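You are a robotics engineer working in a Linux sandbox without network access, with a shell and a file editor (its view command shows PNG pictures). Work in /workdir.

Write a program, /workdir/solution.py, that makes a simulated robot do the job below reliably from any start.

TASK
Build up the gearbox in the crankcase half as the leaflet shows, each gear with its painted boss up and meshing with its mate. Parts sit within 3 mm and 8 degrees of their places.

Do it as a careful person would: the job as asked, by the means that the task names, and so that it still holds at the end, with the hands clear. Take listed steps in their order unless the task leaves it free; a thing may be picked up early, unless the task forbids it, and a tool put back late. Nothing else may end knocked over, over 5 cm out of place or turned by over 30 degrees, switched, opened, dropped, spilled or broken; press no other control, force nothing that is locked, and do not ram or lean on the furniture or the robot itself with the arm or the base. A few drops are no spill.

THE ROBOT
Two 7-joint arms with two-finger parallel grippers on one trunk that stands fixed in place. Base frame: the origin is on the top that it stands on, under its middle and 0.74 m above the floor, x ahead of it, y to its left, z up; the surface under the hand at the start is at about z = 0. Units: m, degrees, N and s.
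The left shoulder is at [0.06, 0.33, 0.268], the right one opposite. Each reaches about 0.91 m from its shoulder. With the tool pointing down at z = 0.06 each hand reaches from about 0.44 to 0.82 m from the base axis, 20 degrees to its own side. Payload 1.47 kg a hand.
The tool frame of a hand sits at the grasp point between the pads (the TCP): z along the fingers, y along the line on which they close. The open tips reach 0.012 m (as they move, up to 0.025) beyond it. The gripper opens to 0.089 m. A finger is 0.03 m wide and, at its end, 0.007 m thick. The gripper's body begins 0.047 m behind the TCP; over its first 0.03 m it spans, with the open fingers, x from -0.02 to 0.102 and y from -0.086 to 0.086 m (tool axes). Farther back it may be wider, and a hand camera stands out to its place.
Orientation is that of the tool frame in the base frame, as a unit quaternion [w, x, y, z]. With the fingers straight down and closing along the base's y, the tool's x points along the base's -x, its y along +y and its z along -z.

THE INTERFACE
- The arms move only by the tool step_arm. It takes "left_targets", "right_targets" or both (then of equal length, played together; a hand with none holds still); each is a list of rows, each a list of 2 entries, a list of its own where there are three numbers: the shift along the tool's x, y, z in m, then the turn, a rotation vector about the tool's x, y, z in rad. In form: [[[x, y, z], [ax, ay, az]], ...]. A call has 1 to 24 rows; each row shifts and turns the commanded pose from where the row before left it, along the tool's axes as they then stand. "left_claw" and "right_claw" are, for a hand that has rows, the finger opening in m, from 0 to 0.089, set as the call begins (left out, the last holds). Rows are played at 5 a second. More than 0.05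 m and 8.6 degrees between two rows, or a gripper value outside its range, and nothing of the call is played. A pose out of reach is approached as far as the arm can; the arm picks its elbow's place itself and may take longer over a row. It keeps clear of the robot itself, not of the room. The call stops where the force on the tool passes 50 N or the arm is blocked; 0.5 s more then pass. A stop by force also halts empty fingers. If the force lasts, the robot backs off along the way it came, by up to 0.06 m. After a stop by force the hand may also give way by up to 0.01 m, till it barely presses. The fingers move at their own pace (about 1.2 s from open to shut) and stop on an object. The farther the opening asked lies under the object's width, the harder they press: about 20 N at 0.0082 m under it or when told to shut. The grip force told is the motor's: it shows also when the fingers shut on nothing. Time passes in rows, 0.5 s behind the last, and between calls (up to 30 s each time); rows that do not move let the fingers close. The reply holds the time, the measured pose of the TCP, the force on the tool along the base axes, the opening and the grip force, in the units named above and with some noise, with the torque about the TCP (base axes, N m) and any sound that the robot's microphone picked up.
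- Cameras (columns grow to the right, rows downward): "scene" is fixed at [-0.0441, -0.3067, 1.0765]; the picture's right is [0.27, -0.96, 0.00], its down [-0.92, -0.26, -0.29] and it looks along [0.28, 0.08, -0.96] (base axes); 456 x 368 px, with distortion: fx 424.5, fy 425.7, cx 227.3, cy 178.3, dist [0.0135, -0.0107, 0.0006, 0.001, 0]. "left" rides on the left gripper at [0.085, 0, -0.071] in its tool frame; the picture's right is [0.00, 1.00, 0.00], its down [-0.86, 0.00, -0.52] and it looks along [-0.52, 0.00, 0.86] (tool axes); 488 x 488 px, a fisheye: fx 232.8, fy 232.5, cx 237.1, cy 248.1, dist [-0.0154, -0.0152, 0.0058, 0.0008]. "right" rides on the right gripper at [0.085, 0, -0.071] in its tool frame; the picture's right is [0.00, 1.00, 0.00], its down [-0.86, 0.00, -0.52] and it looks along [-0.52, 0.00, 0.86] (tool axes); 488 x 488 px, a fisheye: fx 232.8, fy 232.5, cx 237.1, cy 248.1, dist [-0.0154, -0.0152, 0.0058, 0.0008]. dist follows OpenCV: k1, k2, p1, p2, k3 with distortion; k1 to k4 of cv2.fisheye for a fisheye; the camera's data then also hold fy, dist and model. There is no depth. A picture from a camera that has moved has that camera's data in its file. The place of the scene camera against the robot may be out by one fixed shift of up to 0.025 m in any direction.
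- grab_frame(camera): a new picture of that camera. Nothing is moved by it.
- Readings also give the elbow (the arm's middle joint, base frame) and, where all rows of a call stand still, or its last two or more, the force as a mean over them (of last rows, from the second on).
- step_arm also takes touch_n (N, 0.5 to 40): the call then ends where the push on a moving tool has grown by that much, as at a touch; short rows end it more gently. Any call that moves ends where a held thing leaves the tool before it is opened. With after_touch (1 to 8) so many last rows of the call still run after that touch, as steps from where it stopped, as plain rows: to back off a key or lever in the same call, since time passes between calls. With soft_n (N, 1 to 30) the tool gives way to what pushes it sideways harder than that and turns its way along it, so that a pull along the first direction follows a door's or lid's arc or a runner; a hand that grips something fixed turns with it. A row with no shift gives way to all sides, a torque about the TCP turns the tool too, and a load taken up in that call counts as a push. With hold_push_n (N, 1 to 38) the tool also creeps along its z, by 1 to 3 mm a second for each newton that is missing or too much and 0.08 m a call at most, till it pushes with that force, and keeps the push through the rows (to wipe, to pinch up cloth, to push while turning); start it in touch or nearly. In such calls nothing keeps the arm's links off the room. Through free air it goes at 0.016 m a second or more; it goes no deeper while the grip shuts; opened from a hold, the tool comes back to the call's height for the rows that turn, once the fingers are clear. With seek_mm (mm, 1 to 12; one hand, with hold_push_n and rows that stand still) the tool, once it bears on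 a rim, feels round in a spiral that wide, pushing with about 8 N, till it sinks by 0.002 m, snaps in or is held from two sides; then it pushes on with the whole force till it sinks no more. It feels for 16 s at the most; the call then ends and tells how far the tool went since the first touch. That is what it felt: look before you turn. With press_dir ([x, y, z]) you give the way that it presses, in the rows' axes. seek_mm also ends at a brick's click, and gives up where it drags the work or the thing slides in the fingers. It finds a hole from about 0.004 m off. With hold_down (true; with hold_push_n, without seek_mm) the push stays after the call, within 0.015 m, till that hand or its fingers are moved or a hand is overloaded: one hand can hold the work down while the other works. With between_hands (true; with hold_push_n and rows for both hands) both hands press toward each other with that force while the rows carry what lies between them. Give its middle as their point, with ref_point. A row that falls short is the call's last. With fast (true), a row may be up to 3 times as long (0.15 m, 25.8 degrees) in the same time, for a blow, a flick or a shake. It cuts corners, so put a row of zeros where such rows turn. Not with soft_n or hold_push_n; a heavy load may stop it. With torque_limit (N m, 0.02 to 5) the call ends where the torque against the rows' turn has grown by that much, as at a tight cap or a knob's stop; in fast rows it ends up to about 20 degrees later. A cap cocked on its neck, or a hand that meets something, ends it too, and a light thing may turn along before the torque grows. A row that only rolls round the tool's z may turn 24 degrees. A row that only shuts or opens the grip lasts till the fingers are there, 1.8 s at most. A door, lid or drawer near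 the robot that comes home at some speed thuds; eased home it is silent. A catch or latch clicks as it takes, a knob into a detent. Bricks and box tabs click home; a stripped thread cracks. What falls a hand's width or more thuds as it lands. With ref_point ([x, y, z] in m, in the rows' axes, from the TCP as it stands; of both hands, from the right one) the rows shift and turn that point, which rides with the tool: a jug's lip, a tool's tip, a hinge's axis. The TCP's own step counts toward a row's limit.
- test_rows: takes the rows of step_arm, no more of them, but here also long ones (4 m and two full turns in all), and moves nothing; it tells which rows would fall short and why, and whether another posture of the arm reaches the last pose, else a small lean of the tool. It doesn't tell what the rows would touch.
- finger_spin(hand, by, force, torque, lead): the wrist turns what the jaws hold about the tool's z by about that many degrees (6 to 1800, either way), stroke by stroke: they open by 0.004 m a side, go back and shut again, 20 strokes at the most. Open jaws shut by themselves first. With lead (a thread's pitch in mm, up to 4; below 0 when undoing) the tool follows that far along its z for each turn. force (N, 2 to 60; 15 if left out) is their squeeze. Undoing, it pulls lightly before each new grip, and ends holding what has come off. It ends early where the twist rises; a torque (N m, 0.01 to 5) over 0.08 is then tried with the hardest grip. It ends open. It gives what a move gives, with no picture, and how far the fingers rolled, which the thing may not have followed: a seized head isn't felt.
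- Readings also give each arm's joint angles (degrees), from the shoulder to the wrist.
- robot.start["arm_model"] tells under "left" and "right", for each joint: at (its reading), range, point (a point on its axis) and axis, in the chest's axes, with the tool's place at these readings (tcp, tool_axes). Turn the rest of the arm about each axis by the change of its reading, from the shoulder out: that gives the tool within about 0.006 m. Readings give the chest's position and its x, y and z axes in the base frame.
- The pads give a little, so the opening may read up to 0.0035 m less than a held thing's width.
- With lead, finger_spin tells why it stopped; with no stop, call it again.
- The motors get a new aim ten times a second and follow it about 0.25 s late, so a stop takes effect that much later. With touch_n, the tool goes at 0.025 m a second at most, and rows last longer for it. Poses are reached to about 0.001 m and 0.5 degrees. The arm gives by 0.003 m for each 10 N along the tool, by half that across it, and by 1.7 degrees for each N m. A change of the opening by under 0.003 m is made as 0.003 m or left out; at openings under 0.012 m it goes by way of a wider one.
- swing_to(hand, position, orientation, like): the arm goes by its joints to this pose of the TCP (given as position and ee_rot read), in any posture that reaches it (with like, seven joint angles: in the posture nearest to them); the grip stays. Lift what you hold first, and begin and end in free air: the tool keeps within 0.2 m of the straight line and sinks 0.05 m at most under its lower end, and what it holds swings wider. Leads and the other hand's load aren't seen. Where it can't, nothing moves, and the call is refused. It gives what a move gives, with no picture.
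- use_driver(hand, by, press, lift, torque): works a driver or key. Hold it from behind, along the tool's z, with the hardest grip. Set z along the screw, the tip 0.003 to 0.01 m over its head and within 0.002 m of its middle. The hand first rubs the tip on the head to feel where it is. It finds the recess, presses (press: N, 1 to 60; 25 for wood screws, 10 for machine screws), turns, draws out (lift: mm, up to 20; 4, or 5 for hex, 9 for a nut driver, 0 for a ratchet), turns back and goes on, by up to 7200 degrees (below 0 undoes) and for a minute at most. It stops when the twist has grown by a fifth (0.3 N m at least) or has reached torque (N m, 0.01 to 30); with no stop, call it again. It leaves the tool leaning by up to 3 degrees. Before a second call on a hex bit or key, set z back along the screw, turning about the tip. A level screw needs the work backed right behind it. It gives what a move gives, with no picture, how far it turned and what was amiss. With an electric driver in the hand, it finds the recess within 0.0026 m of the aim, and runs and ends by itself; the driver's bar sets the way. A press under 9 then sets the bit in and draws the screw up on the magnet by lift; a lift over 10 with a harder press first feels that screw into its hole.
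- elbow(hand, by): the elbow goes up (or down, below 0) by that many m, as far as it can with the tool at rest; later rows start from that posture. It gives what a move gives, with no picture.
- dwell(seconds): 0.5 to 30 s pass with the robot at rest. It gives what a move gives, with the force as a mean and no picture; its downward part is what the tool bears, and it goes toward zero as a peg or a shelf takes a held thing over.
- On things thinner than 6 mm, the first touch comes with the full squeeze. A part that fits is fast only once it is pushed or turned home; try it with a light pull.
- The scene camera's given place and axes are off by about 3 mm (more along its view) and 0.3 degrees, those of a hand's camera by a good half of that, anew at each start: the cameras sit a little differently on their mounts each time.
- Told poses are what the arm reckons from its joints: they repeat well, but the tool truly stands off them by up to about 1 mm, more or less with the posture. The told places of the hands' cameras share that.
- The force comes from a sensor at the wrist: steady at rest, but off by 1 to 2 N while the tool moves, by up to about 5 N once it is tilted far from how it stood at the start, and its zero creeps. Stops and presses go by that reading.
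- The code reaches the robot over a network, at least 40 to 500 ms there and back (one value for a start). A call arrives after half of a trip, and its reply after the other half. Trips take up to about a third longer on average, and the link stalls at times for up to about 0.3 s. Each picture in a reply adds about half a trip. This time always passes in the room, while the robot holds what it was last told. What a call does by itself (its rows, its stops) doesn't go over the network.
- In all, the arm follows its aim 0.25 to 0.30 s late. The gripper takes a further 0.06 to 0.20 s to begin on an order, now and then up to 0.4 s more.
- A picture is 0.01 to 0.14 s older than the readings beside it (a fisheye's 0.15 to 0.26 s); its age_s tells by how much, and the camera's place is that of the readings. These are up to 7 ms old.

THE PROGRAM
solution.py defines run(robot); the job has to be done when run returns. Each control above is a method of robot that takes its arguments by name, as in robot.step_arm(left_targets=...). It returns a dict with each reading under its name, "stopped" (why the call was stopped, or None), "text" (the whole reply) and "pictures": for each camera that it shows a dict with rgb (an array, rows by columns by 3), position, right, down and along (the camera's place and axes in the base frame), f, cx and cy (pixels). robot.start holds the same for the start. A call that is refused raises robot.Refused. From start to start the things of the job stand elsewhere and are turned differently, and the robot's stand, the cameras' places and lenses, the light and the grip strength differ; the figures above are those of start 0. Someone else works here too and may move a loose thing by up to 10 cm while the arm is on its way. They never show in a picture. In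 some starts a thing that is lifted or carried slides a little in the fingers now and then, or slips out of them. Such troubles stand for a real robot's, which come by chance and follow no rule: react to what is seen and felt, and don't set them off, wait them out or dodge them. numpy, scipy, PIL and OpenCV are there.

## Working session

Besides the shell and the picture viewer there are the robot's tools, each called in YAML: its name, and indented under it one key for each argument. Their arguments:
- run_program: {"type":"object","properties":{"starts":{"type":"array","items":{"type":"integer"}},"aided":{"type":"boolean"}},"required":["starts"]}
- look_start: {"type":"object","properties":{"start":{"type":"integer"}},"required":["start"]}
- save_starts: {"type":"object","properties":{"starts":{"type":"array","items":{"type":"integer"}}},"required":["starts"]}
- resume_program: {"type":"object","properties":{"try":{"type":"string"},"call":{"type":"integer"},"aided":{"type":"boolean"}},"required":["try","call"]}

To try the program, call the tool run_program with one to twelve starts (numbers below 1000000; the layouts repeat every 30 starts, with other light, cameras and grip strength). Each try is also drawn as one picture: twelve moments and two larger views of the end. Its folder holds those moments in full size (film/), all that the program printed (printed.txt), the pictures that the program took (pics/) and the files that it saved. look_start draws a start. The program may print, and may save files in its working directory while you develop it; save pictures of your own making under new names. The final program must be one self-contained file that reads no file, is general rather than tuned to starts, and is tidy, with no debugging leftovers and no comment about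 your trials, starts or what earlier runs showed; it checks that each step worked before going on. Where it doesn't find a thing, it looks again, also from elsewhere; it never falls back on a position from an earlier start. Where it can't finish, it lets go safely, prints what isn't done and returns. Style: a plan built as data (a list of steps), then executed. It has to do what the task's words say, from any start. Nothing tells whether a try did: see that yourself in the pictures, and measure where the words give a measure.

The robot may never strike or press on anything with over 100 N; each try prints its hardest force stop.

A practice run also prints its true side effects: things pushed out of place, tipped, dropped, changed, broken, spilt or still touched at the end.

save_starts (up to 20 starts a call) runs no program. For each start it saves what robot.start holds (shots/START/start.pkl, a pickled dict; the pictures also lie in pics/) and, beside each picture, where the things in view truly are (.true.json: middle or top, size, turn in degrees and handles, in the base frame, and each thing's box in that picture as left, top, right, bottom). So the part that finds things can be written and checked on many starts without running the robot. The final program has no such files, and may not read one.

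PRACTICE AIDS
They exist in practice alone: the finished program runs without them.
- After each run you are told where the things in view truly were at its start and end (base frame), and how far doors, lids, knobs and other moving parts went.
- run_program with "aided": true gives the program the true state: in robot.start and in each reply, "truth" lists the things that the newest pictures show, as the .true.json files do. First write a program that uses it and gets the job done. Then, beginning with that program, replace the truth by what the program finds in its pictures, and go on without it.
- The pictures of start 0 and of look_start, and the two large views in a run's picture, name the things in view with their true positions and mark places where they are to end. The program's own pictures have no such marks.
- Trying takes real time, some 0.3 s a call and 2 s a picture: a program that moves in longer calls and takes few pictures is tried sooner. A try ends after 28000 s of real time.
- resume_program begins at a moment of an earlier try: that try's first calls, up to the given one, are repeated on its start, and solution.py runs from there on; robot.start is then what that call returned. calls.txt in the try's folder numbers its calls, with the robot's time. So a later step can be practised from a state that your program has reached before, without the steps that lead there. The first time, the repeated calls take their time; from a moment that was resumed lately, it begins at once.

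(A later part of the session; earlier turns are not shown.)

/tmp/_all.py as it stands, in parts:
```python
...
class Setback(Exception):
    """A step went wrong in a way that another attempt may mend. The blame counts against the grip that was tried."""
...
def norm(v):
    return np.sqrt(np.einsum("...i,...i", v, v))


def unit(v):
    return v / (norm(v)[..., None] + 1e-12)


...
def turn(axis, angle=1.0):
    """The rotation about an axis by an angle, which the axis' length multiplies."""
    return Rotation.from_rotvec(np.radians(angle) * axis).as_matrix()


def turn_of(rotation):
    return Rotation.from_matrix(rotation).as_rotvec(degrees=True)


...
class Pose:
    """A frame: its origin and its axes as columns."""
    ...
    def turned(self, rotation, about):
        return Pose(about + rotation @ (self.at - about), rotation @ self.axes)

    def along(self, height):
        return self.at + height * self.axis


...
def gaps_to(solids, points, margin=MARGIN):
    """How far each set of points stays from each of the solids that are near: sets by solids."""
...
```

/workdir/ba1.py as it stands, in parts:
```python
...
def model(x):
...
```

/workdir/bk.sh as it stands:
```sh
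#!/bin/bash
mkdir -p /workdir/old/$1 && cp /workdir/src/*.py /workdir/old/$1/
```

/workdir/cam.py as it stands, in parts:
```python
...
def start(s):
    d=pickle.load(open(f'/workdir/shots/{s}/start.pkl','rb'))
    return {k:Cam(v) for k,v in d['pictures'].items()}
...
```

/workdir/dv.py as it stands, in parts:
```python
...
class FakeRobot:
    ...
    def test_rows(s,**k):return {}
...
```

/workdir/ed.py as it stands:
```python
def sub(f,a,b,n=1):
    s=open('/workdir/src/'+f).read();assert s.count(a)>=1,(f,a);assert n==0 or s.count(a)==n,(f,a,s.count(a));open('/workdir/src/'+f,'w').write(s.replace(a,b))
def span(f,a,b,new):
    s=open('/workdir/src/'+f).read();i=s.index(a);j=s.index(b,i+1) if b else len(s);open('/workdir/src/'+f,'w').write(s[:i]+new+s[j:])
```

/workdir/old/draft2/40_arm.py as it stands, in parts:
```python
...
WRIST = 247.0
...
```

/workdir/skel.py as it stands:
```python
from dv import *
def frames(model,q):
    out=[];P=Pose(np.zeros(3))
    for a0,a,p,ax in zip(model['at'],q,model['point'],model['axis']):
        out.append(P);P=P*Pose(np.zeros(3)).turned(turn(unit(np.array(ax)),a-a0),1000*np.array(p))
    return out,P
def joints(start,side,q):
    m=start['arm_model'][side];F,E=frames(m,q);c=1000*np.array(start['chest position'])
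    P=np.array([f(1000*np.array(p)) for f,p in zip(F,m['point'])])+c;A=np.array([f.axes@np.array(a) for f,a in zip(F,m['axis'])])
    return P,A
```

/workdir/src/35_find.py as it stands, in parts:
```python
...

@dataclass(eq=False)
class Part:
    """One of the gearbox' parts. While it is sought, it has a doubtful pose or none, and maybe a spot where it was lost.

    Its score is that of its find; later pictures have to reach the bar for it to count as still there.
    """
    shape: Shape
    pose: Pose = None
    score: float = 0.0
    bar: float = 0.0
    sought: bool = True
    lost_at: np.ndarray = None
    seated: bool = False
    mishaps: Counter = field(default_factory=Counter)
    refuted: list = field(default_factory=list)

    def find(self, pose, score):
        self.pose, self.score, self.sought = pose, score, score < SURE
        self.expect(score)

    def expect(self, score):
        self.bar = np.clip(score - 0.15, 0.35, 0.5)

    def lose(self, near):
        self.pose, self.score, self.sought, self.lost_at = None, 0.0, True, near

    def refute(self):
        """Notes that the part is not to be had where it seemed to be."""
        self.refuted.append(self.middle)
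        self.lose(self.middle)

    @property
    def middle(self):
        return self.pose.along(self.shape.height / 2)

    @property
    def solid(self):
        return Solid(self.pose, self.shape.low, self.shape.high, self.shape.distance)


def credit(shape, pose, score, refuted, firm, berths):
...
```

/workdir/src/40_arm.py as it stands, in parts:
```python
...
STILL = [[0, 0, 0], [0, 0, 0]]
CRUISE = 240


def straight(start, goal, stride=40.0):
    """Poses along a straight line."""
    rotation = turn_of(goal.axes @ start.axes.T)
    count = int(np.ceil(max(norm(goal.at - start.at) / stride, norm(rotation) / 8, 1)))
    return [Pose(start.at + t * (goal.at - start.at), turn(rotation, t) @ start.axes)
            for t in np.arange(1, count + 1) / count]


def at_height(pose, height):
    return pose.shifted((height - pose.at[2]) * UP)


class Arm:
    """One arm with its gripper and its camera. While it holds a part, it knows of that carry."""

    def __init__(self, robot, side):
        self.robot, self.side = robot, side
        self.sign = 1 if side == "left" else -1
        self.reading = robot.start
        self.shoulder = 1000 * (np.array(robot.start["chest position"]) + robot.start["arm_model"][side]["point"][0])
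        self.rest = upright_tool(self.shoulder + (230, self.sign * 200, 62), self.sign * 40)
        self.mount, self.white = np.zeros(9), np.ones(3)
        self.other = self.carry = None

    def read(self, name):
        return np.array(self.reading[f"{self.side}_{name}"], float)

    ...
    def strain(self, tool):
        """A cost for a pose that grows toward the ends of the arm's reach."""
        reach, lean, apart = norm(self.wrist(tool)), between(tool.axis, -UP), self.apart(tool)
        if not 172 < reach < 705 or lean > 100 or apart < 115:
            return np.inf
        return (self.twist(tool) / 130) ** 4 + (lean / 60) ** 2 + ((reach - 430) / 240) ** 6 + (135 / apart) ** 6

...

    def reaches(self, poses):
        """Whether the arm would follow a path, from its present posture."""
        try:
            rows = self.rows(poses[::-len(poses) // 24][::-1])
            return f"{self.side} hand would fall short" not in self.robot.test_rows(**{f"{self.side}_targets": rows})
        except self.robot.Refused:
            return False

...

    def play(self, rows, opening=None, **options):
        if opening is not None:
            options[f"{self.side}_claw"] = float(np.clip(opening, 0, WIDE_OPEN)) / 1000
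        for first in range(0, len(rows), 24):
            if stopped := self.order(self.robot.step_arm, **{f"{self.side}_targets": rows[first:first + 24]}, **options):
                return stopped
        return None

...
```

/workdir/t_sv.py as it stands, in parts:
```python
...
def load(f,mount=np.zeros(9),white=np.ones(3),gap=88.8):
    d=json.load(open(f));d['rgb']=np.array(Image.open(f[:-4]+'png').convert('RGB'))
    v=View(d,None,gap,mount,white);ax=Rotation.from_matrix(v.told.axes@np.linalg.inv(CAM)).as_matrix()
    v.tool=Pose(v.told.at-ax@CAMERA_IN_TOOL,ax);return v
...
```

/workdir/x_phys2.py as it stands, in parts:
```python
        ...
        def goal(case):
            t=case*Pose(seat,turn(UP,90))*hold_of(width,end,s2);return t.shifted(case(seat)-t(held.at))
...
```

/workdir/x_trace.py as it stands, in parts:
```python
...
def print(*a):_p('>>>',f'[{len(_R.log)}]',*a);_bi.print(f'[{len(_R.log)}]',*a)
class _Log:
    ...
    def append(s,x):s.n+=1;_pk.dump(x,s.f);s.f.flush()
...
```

```bash
cd /workdir && export OMP_NUM_THREADS=1 OPENBLAS_NUM_THREADS=1; ./bk.sh draft13 >/dev/null; cat runs/0[23]*/trace.txt | grep -E "^ +! " | sed -E 's/^ +! [0-9]+ stopped in row [0-9]+ \((left|right) hand\): //' | cut -c1-70 | sort | uniq -c | sort -rn | head -20; grep -h "ASIDE" runs/0{25,27,28,29,30,33}_*/trace.txt | grep -E " t(8|9)[0-9] (left|right)" | sed 's/  */ /g' | cut -c1-170 | head -20; sed -n 1,60p src/30_shapes.py; grep -n "class Part" -A62 src/35_find.py; grep -n "^def rested" -A32 src/*.py
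```

```text
     80 the held thing left the tool; the commanded pose is now the measured o
     34 it sank and bears again, or is held from two sides; the commanded pose
      1 the force on the tool passed its limit at 50 N (the readings are from 
== [425] carry t895 dowel ASIDE [ -30. -211. 17.] t90 right cost 10.1 grip w10,5.4,105,-2.1,0 at [-192. -173. 6.] lean 2 tilt 107 twist -69>-25
== [469] carry t1002 dowel ASIDE [ -30. -211. 17.] t90 right cost 9.7 grip w10,33.5,240,-11.9,180 at [-192. -164. 6.] lean 10 tilt 110 twist -59>-22
== [323] carry t707 blue main gear ASIDE [ 1. -117. 235.] t90 left cost 6.7 grip w49,9.0,180,-15.0,0 at [ 5. 208. 20.] lean 0 tilt 180 twist -3>-4
== [189] carry t466 main shaft ASIDE [-86. 159. 26.] t90 right cost 12.5 grip w15,-24.6,85,-0.8,0 at [57. 21. 34.] lean 21 tilt 90 twist 12>-27
== [194] carry t486 main shaft ASIDE [-84. 352. 26.] t90 right cost 11.3 grip w15,14.0,275,5.8,180 at [64. 22. 34.] lean 21 tilt 90 twist 10>-34
== [199] carry t510 main shaft ASIDE [-84. 350. 26.] t90 right cost 10.7 grip w15,-14.2,90,-4.8,0 at [60. 35. 36.] lean 3 tilt 87 twist -4>-34
== [253] carry t488 kick start spindle ASIDE [ 49. 269. 26.] t90 left cost 6.5 grip w28,19.0,90,-5.0,0 at [ 17. 356. 26.] lean 20 tilt 90 twist 20>21
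== [611] carry t1179 oil strainer ASIDE [ 3. -229. 15.] t90 left cost 5.1 grip w44,20.0,90,-1.6,0 at [ 5. 192. 14.] lean 0 tilt 90 twist -65>-27
== [452] carry t829 dowel ASIDE [ -30. -211. 17.] t90 right cost 9.8 grip w10,37.1,245,-9.8,180 at [-192. -173. 6.] lean 3 tilt 112 twist -66>-23
== [411] carry t754 shift drum ASIDE [ 34. -166. 29.] t90 left cost 10.7 grip w12,14.1,265,3.0,0 at [145. 195. 17.] lean 21 tilt 90 twist -99>-48
== [162] carry t315 white lay gear ASIDE [-49. 73. 235.] t90 right cost 6.6 grip w63,9.0,180,-15.0,0 at [ 54. -290. 20.] lean 0 tilt 180 twist 32>4
== [185] carry t394 shift drum ASIDE [-175. 141. 29.] t90 left cost 7.6 grip w34,34.0,90,-6.0,180 at [ 2. 230. 29.] lean 20 tilt 90 twist 36>54
== [155] carry t295 kick start spindle ASIDE [-175. -78. 26.] t90 left cost 8.8 grip w28,19.0,90,-5.0,180 at [ -8. 173. 26.] lean 0 tilt 90 twist 25>73
== [267] carry t640 kick start spindle ASIDE [ 46. 213. 26.] t90 left cost 5.7 grip w28,19.0,90,-5.0,0 at [ 13. 336. 32.] lean 14 tilt 76 twist -4>14
== [116] carry t225 main shaft ASIDE [-125. 80. 26.] t90 left cost 14.6 grip w15,-9.3,85,0.5,180 at [147. 124. 11.] lean 23 tilt 96 twist -63>-31
== [377] carry t747 yellow lay gear ASIDE [-49. 73. 235.] t90 right cost 6.6 grip w52,9.0,180,-15.0,0 at [ -26. -212. 20.] lean 0 tilt 180 twist 5>4
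== [298] carry t572 kick start spindle ASIDE [ 50. 270. 26.] t90 left cost 9.8 grip w28,19.0,90,-5.0,0 at [ 16. 356. 26.] lean 20 tilt 90 twist 22>22
== [336] carry t634 blue main gear ASIDE [-49. -67. 235.] t90 left cost 7.0 grip w49,9.0,205,-3.0,0 at [ 74. 128. 22.] lean 17 tilt 168 twist -83>-51
== [379] carry t784 kick start spindle ASIDE [ 48. 213. 26.] t90 left cost 5.8 grip w28,19.0,90,-5.0,0 at [ 13. 337. 32.] lean 15 tilt 75 twist -4>13
== [272] carry t557 kick start spindle ASIDE [ 49. 213. 26.] t90 left cost 5.8 grip w28,19.0,90,-5.0,0 at [ 12. 336. 32.] lean 14 tilt 76 twist -4>13


# ---------------------------------------------------------------- the parts' shapes
# A part's frame has its origin in the middle of its foot, and z along its axis.

MODULE = 1.75
SIDEWAYS = Pose(np.zeros(3), turn(UP, 90))


class Shape:
    """What a part looks like: its edges, points in layers from its core to its surround, and whence each is seen.

    It can be pinched at its waists: each is a frame whose y is the line of closing, a width, and the two corners of
    where the pads may bear. Its spins are the turns about its axis that leave it the same.
    """
    teeth = 0

    def prepare(self, edges, directions):
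        self.edges, self.directions = edges, directions
        cloud = np.random.default_rng(0).uniform(self.low - 8, self.high + 8, (50000, 3))
        depth = self.distance(cloud)
        skin = cloud[(depth > -1.5) & (depth < -0.5)]
        self.skin = skin[self.tint(skin) >= 0][:300]
        self.skin_tint = self.tint(self.skin)
        self.halo = cloud[(depth > 2) & (depth < 4)][:300]
        self.core = cloud[depth < max(-4.5, 0.6 * depth.min())][:60]
        self.bulk = cloud[depth < 0, 2].mean()
        self.reversible = self.distance(self.skin * (1, 1, -1) + self.height * UP).max() < 0
        self.surround = cloud[(depth > 5) & (depth < 8)][:200]
        march = np.concatenate([np.arange(0, 10, 0.75), np.arange(10, 100, 2)])[:, None, None]

        def nearest(points, steps):
            return np.array([self.distance(points + steps * way).min(0) for way in directions])

        self.edge_seen = (nearest(edges.points, march[1:]) > -0.25) & (abs(directions @ edges.tangents.T) < 0.97)
        self.skin_seen = nearest(self.skin, march[4:]) > 0.3
        self.halo_seen = np.minimum(nearest(self.halo, march), nearest(self.halo, -march)) > 1.5


class Turned(Shape):
    """A part made on a lathe: sections (low, high, radius, tint) and painted rings (height, inner, outer, tint).

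    One section may be rough, with teeth or a spring in place of clean edges. A chamfer is (depth, width).
    """
    round, spins = True, range(0, 360, 10)

    def __init__(self, sections, bore=0.0, rings=(), rough=None, teeth=0, chamfer=(0, 0)):
        self.sections, self.bore, self.rings, self.teeth = sections, bore, rings, teeth
        self.height = sections[-1][1]
        self.radius = max(section[2] for section in sections)
        self.low, self.high = vec(-self.radius, -self.radius, 0), vec(self.radius, self.radius, self.height)
        self.rough = None if rough is None else sections[rough]
        self.waists = [(SIDEWAYS, 2 * radius, low * UP, high * UP) for low, high, radius, _ in sections]
        self.waists += [(SIDEWAYS.shifted((radius + bore) / 2 * EAST), radius - bore, low * UP, high * UP)
                        for low, high, radius, _ in sections if bore]
        if self.height <= 20:
            end = sections[-1][2] - chamfer[1]
            self.waists += [(Pose(self.height / 2 * UP, turn(EAST, 90)), self.height, vec(0, 0, 0), end * UP)]
        pitch = 1.0 if self.radius < 6 else 2.0
        plain = [section for section in sections if section is not self.rough]
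193:class Part:
194-    """One of the gearbox' parts. While it is sought, it has a doubtful pose or none, and maybe a spot where it was lost.
195-
196-    Its score is that of its find; later pictures have to reach the bar for it to count as still there.
197-    """
198-    shape: Shape
199-    pose: Pose = None
200-    score: float = 0.0
201-    bar: float = 0.0
202-    sought: bool = True
203-    lost_at: np.ndarray = None
204-    seated: bool = False
205-    mishaps: Counter = field(default_factory=Counter)
206-    refuted: list = field(default_factory=list)
207-
208-    def find(self, pose, score):
209-        self.pose, self.score, self.sought = pose, score, score < SURE
210-        self.expect(score)
211-
212-    def expect(self, score):
213-        self.bar = np.clip(score - 0.15, 0.35, 0.5)
214-
215-    def lose(self, near):
216-        self.pose, self.score, self.sought, self.lost_at = None, 0.0, True, near
217-
218-    def refute(self):
219-        """Notes that the part is not to be had where it seemed to be."""
220-        self.refuted.append(self.middle)
221-        self.lose(self.middle)
222-
223-    @property
224-    def middle(self):
225-        return self.pose.along(self.shape.height / 2)
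226-
227-    @property
228-    def solid(self):
229-        return Solid(self.pose, self.shape.low, self.shape.high, self.shape.distance)
230-
231-
232-def credit(shape, pose, score, refuted, firm, berths):
233-    """A find's score, less for standing on a thin edge or being sunk in what is firm; barely enough at a refuted spot."""
234-    score -= 0.15 * (shape.height < 3 and abs(pose.axis[2]) < 0.4)
235-    if not any(owner is shape and norm(pose.along(shape.height / 2) - berth.along(shape.height / 2)) < 6
236-               for owner, berth in berths):
237-        depth = -np.percentile(gaps_to(firm, pose(shape.skin)[:, None]).min(1), 10)
238-        score -= 0.05 * np.clip(depth - 1.5, 0, 5)
239-    repeats = sum(norm(pose.along(shape.height / 2) - spot) < 8 for spot in refuted)
240-    return min(score, FOUND + (score - FOUND) * 0.3 ** repeats)
241-
242-
243-def locate(parts, hulls, views, room, firm, berths, caution):
244-    """Finds the parts that are sought, trying some berths and their doubtful poses along with the hulls' guesses.
245-
246-    The striking ones come first, as a piece of one can pass for a plain part; only a washer that is clearly seen goes
247-    before their poorer finds. Caution holds a find back till more attitudes have been tried. Gives the doubtful
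248-    finds, the best first.
249-    """
250-    offers = [(part.score, part.shape, part.pose) for part in parts if part.sought and part.pose]
251-    for part in parts:
252-        part.pose = None if part.sought else part.pose
253-    stages = [[part for part in parts if part.shape not in (MAIN_SHAFT, LAY_SHAFT, WASHER, DOWEL)],
254-              [part for part in parts if part.shape in (MAIN_SHAFT, LAY_SHAFT)],
255-              [part for part in parts if part.shape in (WASHER, DOWEL)]]
src/35_find.py:123:def rested(shape, pose, solids, level=None):
src/35_find.py-124-    """The nearest pose in which a part stands or lies flat on the bench, the board, the rail or the case."""
src/35_find.py-125-    standing = abs(pose.axis[2]) > 0.7
src/35_find.py-126-    axis = unit(pose.axis * ((0, 0, 1) if standing else (1, 1, 0)))
src/35_find.py-127-    pose = pose.turned(swing(pose.axis, axis), pose.along(shape.height / 2))
src/35_find.py-128-    if not shape.round:
src/35_find.py-129-        pose = pose.turned(swing(pose.axes[:, 0], unit(pose.axes[:, 0] * (1, 1, 0))), pose.along(shape.height / 2))
src/35_find.py-130-    low = pose.at[2] + shape.lowest(pose.axes)
src/35_find.py-131-    levels = LEVELS + (CASE_FLOOR, CRANK_BOSS[2], MAIN_SEAT[2])
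src/35_find.py-132-    probes = np.array([[vec(*pose.along(shape.height / 2)[:2], level - 2)] for level in levels])
src/35_find.py-133-    borne = gaps_to(solids, probes).min(1) < 0
src/35_find.py-134-    levels = [level for level, held in zip(levels, borne) if held][int(borne[1]):]
src/35_find.py-135-    return pose.shifted(((level or min(levels, key=lambda level: abs(level - low))) - low) * UP)
src/35_find.py-136-
src/35_find.py-137-
src/35_find.py-138-def polished(shape, pose, views, solids, spread):
src/35_find.py-139-    sights = sights_of(shape, pose, views, solids)
src/35_find.py-140-    if not sights:
src/35_find.py-141-        return pose, 0.0
src/35_find.py-142-    finds = [jostle(sights, pose, spread, 4)]
src/35_find.py-143-    if spread[3] and finds[0][1] > 0.4 and finds[0][0].axis[2] < 0.99:
src/35_find.py-144-        finds += [jostle(sights, finds[0][0], spread * (1, 1, 1, wider, wider, wider), 7, 100) for wider in (1, 1.4, 1.8)]
src/35_find.py-145-    pose, _ = max(finds, key=lambda find: find[1])
src/35_find.py-146-    fitted, _ = fit_pose(sights, pose, 2 * spread + 0.01)
src/35_find.py-147-    scores = rate(sights, [pose, fitted])
src/35_find.py-148-    return (fitted if scores[1] > scores[0] - 0.03 else pose), scores.max()
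src/35_find.py-149-
src/35_find.py-150-
src/35_find.py-151-def refined(shape, pose, views, solids):
src/35_find.py-152-    """The pose near a rough one that the pictures bear out best, resting flat if they allow it, and its score."""
src/35_find.py-153-    flat, flat_score = polished(shape, rested(shape, pose, solids), views, solids, play_of(shape) * (1, 1, 0, 0, 0, 1))
src/35_find.py-154-    apart = between(flat.axis, pose.axis) > 10 or norm(flat.at - pose.at) > 7
src/35_find.py-155-    free, free_score = polished(shape, pose if apart else flat, views, solids, play_of(shape))
```

```bash
cd /workdir && export OMP_NUM_THREADS=1 OPENBLAS_NUM_THREADS=1; cat > _a.py <<'E'
from ed import *
sub('40_arm.py','''CRUISE = 240
''','''CRUISE = 240
LINK_ROOM = 58
''')
sub('40_arm.py','''class Arm:
    """One arm''','''@dataclass(eq=False)
class Linkage:
    """An arm's joints from the shoulder out: their angles and ranges, a point on each axis, the axes, and the tool."""
    angles: np.ndarray
    ranges: np.ndarray
    points: np.ndarray
    axes: np.ndarray
    tool: Pose

    @classmethod
    def of(cls, model, chest):
        angles, ranges, points, axes, at, tool_axes = (
            np.array(model[key], float) for key in ("at", "range", "point", "axis", "tcp", "tool_axes"))
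        return cls(angles, ranges.T, 1000 * (chest + points), unit(axes), Pose(1000 * (chest + at), tool_axes.T))

    def posed(self, angles):
        points, axes, tool = self.points.copy(), self.axes.copy(), self.tool
        for k, rotation in reversed(list(enumerate(turn(axes, (angles - self.angles)[:, None])))):
            points[k:], axes[k:] = points[k] + (points[k:] - points[k]) @ rotation.T, axes[k:] @ rotation.T
            tool = tool.turned(rotation, points[k])
        return Linkage(angles, self.ranges, points, axes, tool)

    def following(self, goal):
        """After a short step of the tool, for which the joints that are free turn as little as they can."""
        step = np.append(np.degrees(goal.at - self.tool.at) / 1000, turn_of(goal.axes @ self.tool.axes.T))
        effects = np.hstack([np.cross(self.axes, self.tool.at - self.points) / 1000, self.axes])
        for _ in range(2):
            wanted = self.angles + effects @ np.linalg.solve(effects.T @ effects + 1e-4 * np.eye(6), step)
            angles = np.clip(wanted, *self.ranges)
            effects *= (angles == wanted)[:, None]
        return self.posed(angles)

    @property
    def spots(self):
        """Points along the links, and across the motors of the elbow and the wrist."""
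        elbow, wrist, forearm = self.points[3], self.points[5], self.axes[4]
        bend = wrist + 0.65 * forearm * ((elbow - wrist) @ forearm)
        lines = [(self.points[2], elbow), (elbow, bend), (bend, wrist)]
        lines += [(self.points[k] - 45 * self.axes[k], self.points[k] + 45 * self.axes[k]) for k in (3, 5)]
        return np.concatenate([np.linspace(a, b, 5) for a, b in lines])


class Arm:
    """One arm''')
sub('40_arm.py','''        self.shoulder = 1000 * (np.array(robot.start["chest position"]) + robot.start["arm_model"][side]["point"][0])
''','''        self.linkage = Linkage.of(robot.start["arm_model"][side], robot.start["chest position"])
        self.shoulder = self.linkage.points[0]
''')
sub('40_arm.py','''        if not 172 < reach < 705 or lean > 100 or apart < 115:
''','''        behind_trunk = (tool.along(-WRIST)[:2] * (1, self.sign) < (-15, 80)).all()
        if not 172 < reach < 705 or lean > 100 or apart < 115 or behind_trunk:
''')
span('40_arm.py','    def reaches(self','    def play(self','''    def keeps_clear(self, poses, solids):
        """Whether the links would stay well off some solids along a path, or else come no nearer than they are."""
        steps = [step for a, b in zip([self.tool] + poses, poses) for step in straight(a, b, 25)]
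        postures = itertools.accumulate(steps, Linkage.following, initial=self.linkage.posed(self.read("joint angles")))
        gaps = gaps_to(solids, np.array([posture.spots for posture in postures]), LINK_ROOM).min(1)
        return gaps.min() > gaps[0] - 3

    def reaches(self, poses):
        """Whether the arm would follow a path, from its present posture."""
        try:
            rows = self.rows(poses[::-len(poses) // 24][::-1])
            return f"{self.side} hand would fall short" not in self.robot.test_rows(**{f"{self.side}_targets": rows})
        except self.robot.Refused:
            return False

    def can_visit(self, stops, solids):
        """Whether the arm would get to some poses in turn among some solids, going up, across and down to each."""
        path = [self.tool]
        for stop in stops:
            ends = [at_height(end, max(CRUISE, min(path[-1].at[2], stop.at[2]))) for end in (path[-1], stop)]
            across = (self.sweep if len(path) > 1 else self.sweep_on)(*ends)
            path += [ends[0], *across[::-len(across) * len(stops) // 18][::-1], stop]
        return self.keeps_clear(path[1:], solids) and self.reaches(path[1:])

    def order(self, control, **arguments):
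        """Works one of the robot's controls, and tells why it was stopped, if it was. A blocked arm is a setback."""
        try:
            self.reading = self.other.reading = control(**arguments)
        except self.robot.Refused as refusal:
            raise Setback(f"the {self.side} arm refused: {refusal}") from refusal
        if "blocked" in (self.reading["stopped"] or ""):
            raise Setback(self.reading["stopped"], 3)
        return self.reading["stopped"]

''')
E
python _a.py; grep -n "self.body\|\.solids(" src/*.py | wc -l; grep -n "self.body" src/*.py; cat > _b2.py <<'E'
from skel import *
M=pickle.load(open('/tmp/moves.pkl','rb'))
E=[];rng=np.random.default_rng(0)
lim=[i for i,m in enumerate(M) if max(m[4][3],m[5][3])>178 or max(abs(m[4][6]),abs(m[5][6]))>170 or m[-1]]
print(len(lim));t=time.time()
for i in list(rng.permutation(len(M))[:500])+lim:
    run,k,st,s,q0,q1,rows,short=M[i];L0=Linkage.of(st['arm_model'][s],st['chest position']);L=L0.posed(q0);g=L.tool
    for sh,rv in rows:
        n=g*Pose(1000*sh,turn(np.degrees(rv)))
        for p in straight(g,n,25):L=L.following(p)
        g=n
    e=norm(L.spots-L0.posed(q1).spots).max();E.append(e)
    if e>40:print(run,k,s,short,round(e),q0.round(),q1.round(),L.angles.round())
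print(np.percentile(E[:500],[50,75,90,97,99]),np.percentile(E[500:],[50,75,90,97,99]),(time.time()-t)/len(E))
E
python _b2.py
```

```text
23
src/70_bench.py:19:        self.body = robot_solids([arm.shoulder for arm in self.arms])
src/70_bench.py:20:        self.room = self.body
src/70_bench.py:39:        solids = [solid for solid in self.solids(carry and carry.part) if solid not in self.body]
src/70_bench.py:101:            self.room = self.body + fixed_solids(self.case)
src/70_bench.py:110:        self.room = self.body + fixed_solids(self.case)
279
030_start69 550 right False 126 [ 45. -41.   1. 181.   0.  55.  -2.] [ 73. -44. -43. 181. -36.  57.  22.] [ 44. -35.   2. 181.   1.  49.  -2.]
033_start139 103 left False 76 [ 159.   32. -149.  142.   17.   66.   62.] [ 147.   31. -134.  149.   26.   57.  -24.] [ 174.   23. -160.  150.   10.   53.  -11.]
027_start18 360 left False 274 [ 21. -55.   2. 167.   2.  68. -23.] [ 70. -30.   6. 180. -47.  59. 146.] [ 28. -65.  90. 180.  39.  53.  91.]
027_start10 558 left True 523 [ 74.  66.  48.  97. -83. 138. 166.] [ 59.  39.  61. 106. -82. 138. 145.] [-57.  14. 103. 124. -78.  58. 115.]
027_start10 560 left True 129 [ 43.  26.  74. 117. -73. 131. 145.] [ 37.  53.  93. 117. -82. 154. 156.] [ 52.  29.  72. 112. -67. 135. 151.]
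027_start11 449 right False 184 [  7. -55.  11. 181.  12.  54.   7.] [ 36. -56. -35. 181. -35.  55.  37.] [  0. -51.  23. 181.  23.  51.  -0.]
027_start13 609 right False 118 [  0. -48.   9. 181.   9.  47.  -3.] [ 23. -46. -28. 181. -28.  45.  20.] [ -3. -43.  15. 181.  15.  42.  -7.]
027_start18 360 left False 274 [ 21. -55.   2. 167.   2.  68. -23.] [ 70. -30.   6. 180. -47.  59. 146.] [ 28. -65.  90. 180.  39.  53.  91.]
027_start18 457 right False 150 [-14. -44.   4. 180.   4.  60.  -2.] [ 12. -47. -36. 181. -29.  60.  21.] [-22. -41.  16. 181.  13.  55.  -7.]
027_start7 117 left False 105 [  9. -41.   2. 180.   1.  57.  -3.] [ 31. -42. -33. 181. -27.  56.  15.] [  6. -37.   6. 181.   4.  51.  -5.]
027_start7 486 left True 473 [  54.   37.   34.  165. -141.  117.  176.] [  31.   13.   60.  170. -135.   92.  175.] [  -6.  118.  115.  143. -114.  126.  174.]
027_start7 503 right False 313 [ 35. -47.  20. 180.  20.  47.  36.] [ 93. -67. -66. 177. -65.  68.  90.] [ 33. -43.  26. 181.  26.  42.  32.]
028_start12 179 left False 49 [ 10. -54.  -1. 167.  -1.  68.   9.] [ 23. -50. -25. 181. -25.  49. -57.] [ 32. -54. -38. 180. -38.  54. -48.]
028_start16 532 right False 130 [ 12. -54.   6. 181.   6.  53.  12.] [ 34. -53. -30. 181. -30.  53.  35.] [  8. -49.  12. 181.  12.  48.   8.]
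028_start19 72 left False 348 [ 55. -54.   1. 167.   1.  67. -79.] [ 93. -67. -57. 180. -47.  80.  35.] [ 27. -60.  46. 181.  38.  72. -26.]
028_start20 75 left False 416 [ 33. -47.  18. 180.  14.  58.  29.] [ 83. -75. -63. 181. -59.  80.  75.] [  4. -53.  62. 180.  52.  59.   1.]
028_start20 419 right False 250 [ 22. -49.  26. 180.  22.  64. -12.] [ 65. -50. -38. 181. -30.  62.  24.] [ 10. -50.  45. 180.  37.  64. -22.]
028_start20 446 right False 133 [ 12. -54.   6. 181.   6.  53.  12.] [ 34. -54. -30. 181. -30.  53.  35.] [  8. -50.  12. 181.  12.  49.   8.]
028_start23 107 left False 378 [ 91. -55.  -1. 167.  -1.  68. -72.] [125. -64. -58. 181. -58.  64.  43.] [ 54. -67.  61. 181.  61.  66. -30.]
028_start23 558 right False 388 [ 17. -55.  -9. 167.  -8.  68. -68.] [ 49. -75. -59. 178. -59.  76.  44.] [-23. -64.  47. 180.  47.  64. -27.]
028_start27 425 right False 185 [  7. -54.  13. 180.  13.  54.   7.] [ 36. -54. -33. 181. -33.  54.  36.] [ -1. -51.  26. 180.  26.  51.  -1.]
028_start28 69 left True 126 [ 49.   4.   4. 132.  -0.  44. -31.] [ 74. -35.  13. 156.   8.  58. -68.] [ 89. -55.  12. 167.  11.  68. -85.]
028_start28 408 right False 188 [-24. -46.  18. 180.  15.  61.  -8.] [ 12. -48. -38. 181. -30.  60.  22.] [-30. -44.  28. 181.  24.  58. -13.]
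028_start5 69 left False 363 [-46. -55. -10. 167.  -9.  68. -66.] [-18. -70. -59. 179. -59.  71.  44.] [-87. -60.  47. 181.  48.  59. -24.]
028_start5 402 left False 374 [-10. -54.   7. 167.   6.  68. -14.] [ 39. -73. -63. 178. -62.  74. 113.] [-31. -57.  45. 181.  45.  57.  44.]
029_start31 468 right False 55 [ 44. -57.  19. 166.  16.  70. -57.] [ 36. -51.  24. 181.  27.  65.   8.] [ 26. -55.  38. 180.  38.  71.  -0.]
029_start32 408 left False 91 [  3. -24.  -9. 149.  -4.  54.  61.] [ 23. -60. -85. 178. -89.  30.   8.] [ 20. -43. -77. 179. -79.  14.   5.]
029_start33 410 right False 495 [ 22. -49.  30. 161.  24.  67.   2.] [112. -84. -62. 181. -82.  85.   4.] [  26. -116.   88.  181.   86.   96.  -86.]
029_start33 468 right False 71 [ 34. -46.  19. 162.  15.  64.  10.] [110. -81. -60. 181. -80.  81.   3.] [116. -92. -65. 181. -85.  94.   4.]
029_start35 335 left False 396 [ -2. -54.  -1. 167.  -1.  67.  -3.] [ 38. -73. -62. 179. -61.  73. 115.] [-37. -63.  53. 180.  53.  63.  42.]
029_start37 454 right False 149 [  36.   26.  -31.  154.   94.  102. -175.] [  65.   56.  -66.  152.  100.  138. -175.] [  44.   31.  -47.  152.   88.  112. -175.]
029_start37 455 right True 68 [  65.   56.  -66.  152.  100.  138. -175.] [ 133.   76. -114.  134.   72.   98.  -99.] [ 130.   89. -116.  130.   71.  109.  -99.]
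029_start37 499 left True 292 [ -5. -58.  79. 163. -24. -28.  41.] [-43. -58. 142. 162.  54. -78.  44.] [  -2. -101.  137.  164.   48.  -36.   89.]
029_start37 506 left True 50 [ 61.  -7.   0. 168.  21. -48.  14.] [111.  51. -19. 158.  51. -95.  30.] [112.  60. -19. 153.  54. -95.  35.]
029_start37 551 right False 57 [ 33. -56.  15. 166.  13.  69. -44.] [ 29. -53.  28. 178.  28.  54.  30.] [ 18. -58.  41. 177.  40.  60.  21.]
029_start41 443 right False 180 [  6. -55.  14. 181.  14.  55.   6.] [ 35. -54. -32. 181. -32.  53.  36.] [ -1. -52.  25. 181.  26.  51.  -2.]
030_start42 334 left False 269 [ -2. -39.   5. 181.   5.  38.  -5.] [ 46. -57. -68. 177. -65.  59.  39.] [-11. -35.  21. 181.  21.  34. -15.]
030_start45 43 right True 46 [ 45.  -4.  14. 123.   1.  61. -34.] [ 52.   3.  21. 115.  -2.  62. -73.] [ 53.   6.  21. 119.  -3.  55. -73.]
030_start45 84 left False 126 [ 35. -39.  28. 179.  22.  54. -14.] [ 70. -34. -26. 181. -20.  47.  13.] [ 35. -34.  29. 181.  23.  48. -14.]
030_start45 571 right False 173 [  6. -49.  25. 180.  25.  50. -12.] [ 38. -45. -26. 181. -26.  44.  20.] [ -1. -47.  36. 180.  36.  47. -19.]
030_start47 70 left False 385 [ -4. -56. -17. 166. -14.  69. -17.] [ 18. -73. -61. 180. -60.  73.  88.] [-54. -64.  51. 181.  51.  63.  17.]
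030_start47 406 right False 42 [-11. -57.  18. 166.  16.  70.  62.] [ 33. -60. -40. 181. -40.  60.  22.] [ 40. -64. -49. 180. -49.  64.  28.]
030_start51 448 right False 200 [  5. -55.  16. 181.  16.  55.   5.] [ 36. -55. -34. 181. -34.  54.  37.] [ -4. -52.  29. 181.  30.  52.  -4.]
030_start59 559 right False 184 [  5. -56.  16. 181.  16.  55.   5.] [ 35. -54. -32. 181. -32.  53.  36.] [ -2. -52.  27. 181.  28.  51.  -2.]
030_start69 550 right False 126 [ 45. -41.   1. 181.   0.  55.  -2.] [ 73. -44. -43. 181. -36.  57.  22.] [ 44. -35.   2. 181.   1.  49.  -2.]
030_start69 572 right False 139 [ 11. -55.   6. 181.   7.  53.  11.] [ 35. -54. -31. 181. -32.  53.  36.] [  7. -50.  13. 181.  13.  49.   7.]
030_start81 412 right False 337 [ 36. -54.   4. 166.   3.  68. -78.] [ 78. -68. -55. 178. -54.  69.  42.] [ 13. -58.  40. 180.  40.  58. -22.]
030_start81 442 right False 166 [  8. -54.  10. 181.  10.  54.   9.] [ 35. -54. -32. 181. -32.  53.  36.] [  2. -50.  21. 181.  21.  50.   2.]
033_start121 520 right False 45 [ 63. -54.   0. 167.   1.  68. -49.] [ 41. -51.  19. 181.  22.  65.   7.] [ 32. -53.  31. 180.  31.  68.   0.]
033_start123 402 right False 127 [-17. -58.  23. 166.  21.  71. -95.] [ -8. -48.  25. 180.  25.  48. -12.] [-30. -61.  53. 177.  52.  63. -31.]
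033_start129 546 right False 57 [ 34. -56.  12. 167.  10.  68. -88.] [ 27. -46.  25. 179.  20.  62. -14.] [ 16. -51.  40. 178.  32.  66. -23.]
033_start129 549 right False 237 [ 28. -44.  26. 180.  21.  58. -14.] [ 73. -44. -43. 181. -35.  57.  24.] [ 16. -45.  45. 181.  37.  58. -24.]
033_start129 568 right False 42 [ 48. -61. -30. 165. -27.  74. -39.] [ 25. -55. -15. 181. -15.  54.  25.] [ 33. -57. -26. 180. -26.  57.  33.]
033_start137 72 left False 340 [ -9. -55. -12. 166. -11.  69. -15.] [ 10. -65. -52. 181. -52.  64.  88.] [-54. -64.  51. 181.  52.  64.  23.]
033_start138 72 left True 156 [ 64. -15.  19. 134.   5.  60. -68.] [ 59.  -6.  26. 124.   6.  71. -11.] [ 62.  15.  27. 129.  -2.  52.  22.]
033_start139 73 left False 60 [ 46. -55.  10. 167.   9.  68.  70.] [ 84. -57. -42. 181. -36.  70.  23.] [ 92. -64. -54. 180. -45.  77.  31.]
033_start140 74 left False 43 [ 54. -55. -12. 167. -11.  68. -50.] [  69.  -62.  -45.  181.  -39.   68. -112.] [  75.  -68.  -52.  180.  -47.   73. -107.]
033_start140 422 right False 245 [ 23. -49.  26. 180.  21.  64. -13.] [ 64. -50. -37. 181. -30.  62.  22.] [ 11. -50.  45. 180.  37.  64. -24.]
033_start140 445 right False 134 [ 11. -54.   7. 181.   7.  53.  11.] [ 34. -53. -30. 181. -30.  53.  34.] [  7. -50.  13. 181.  14.  49.   7.]
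[ 1.79  2.73  4.04  6.29 12.12] [  2.99  20.73 157.67 370.14 428.11] 0.007680909777483371
```

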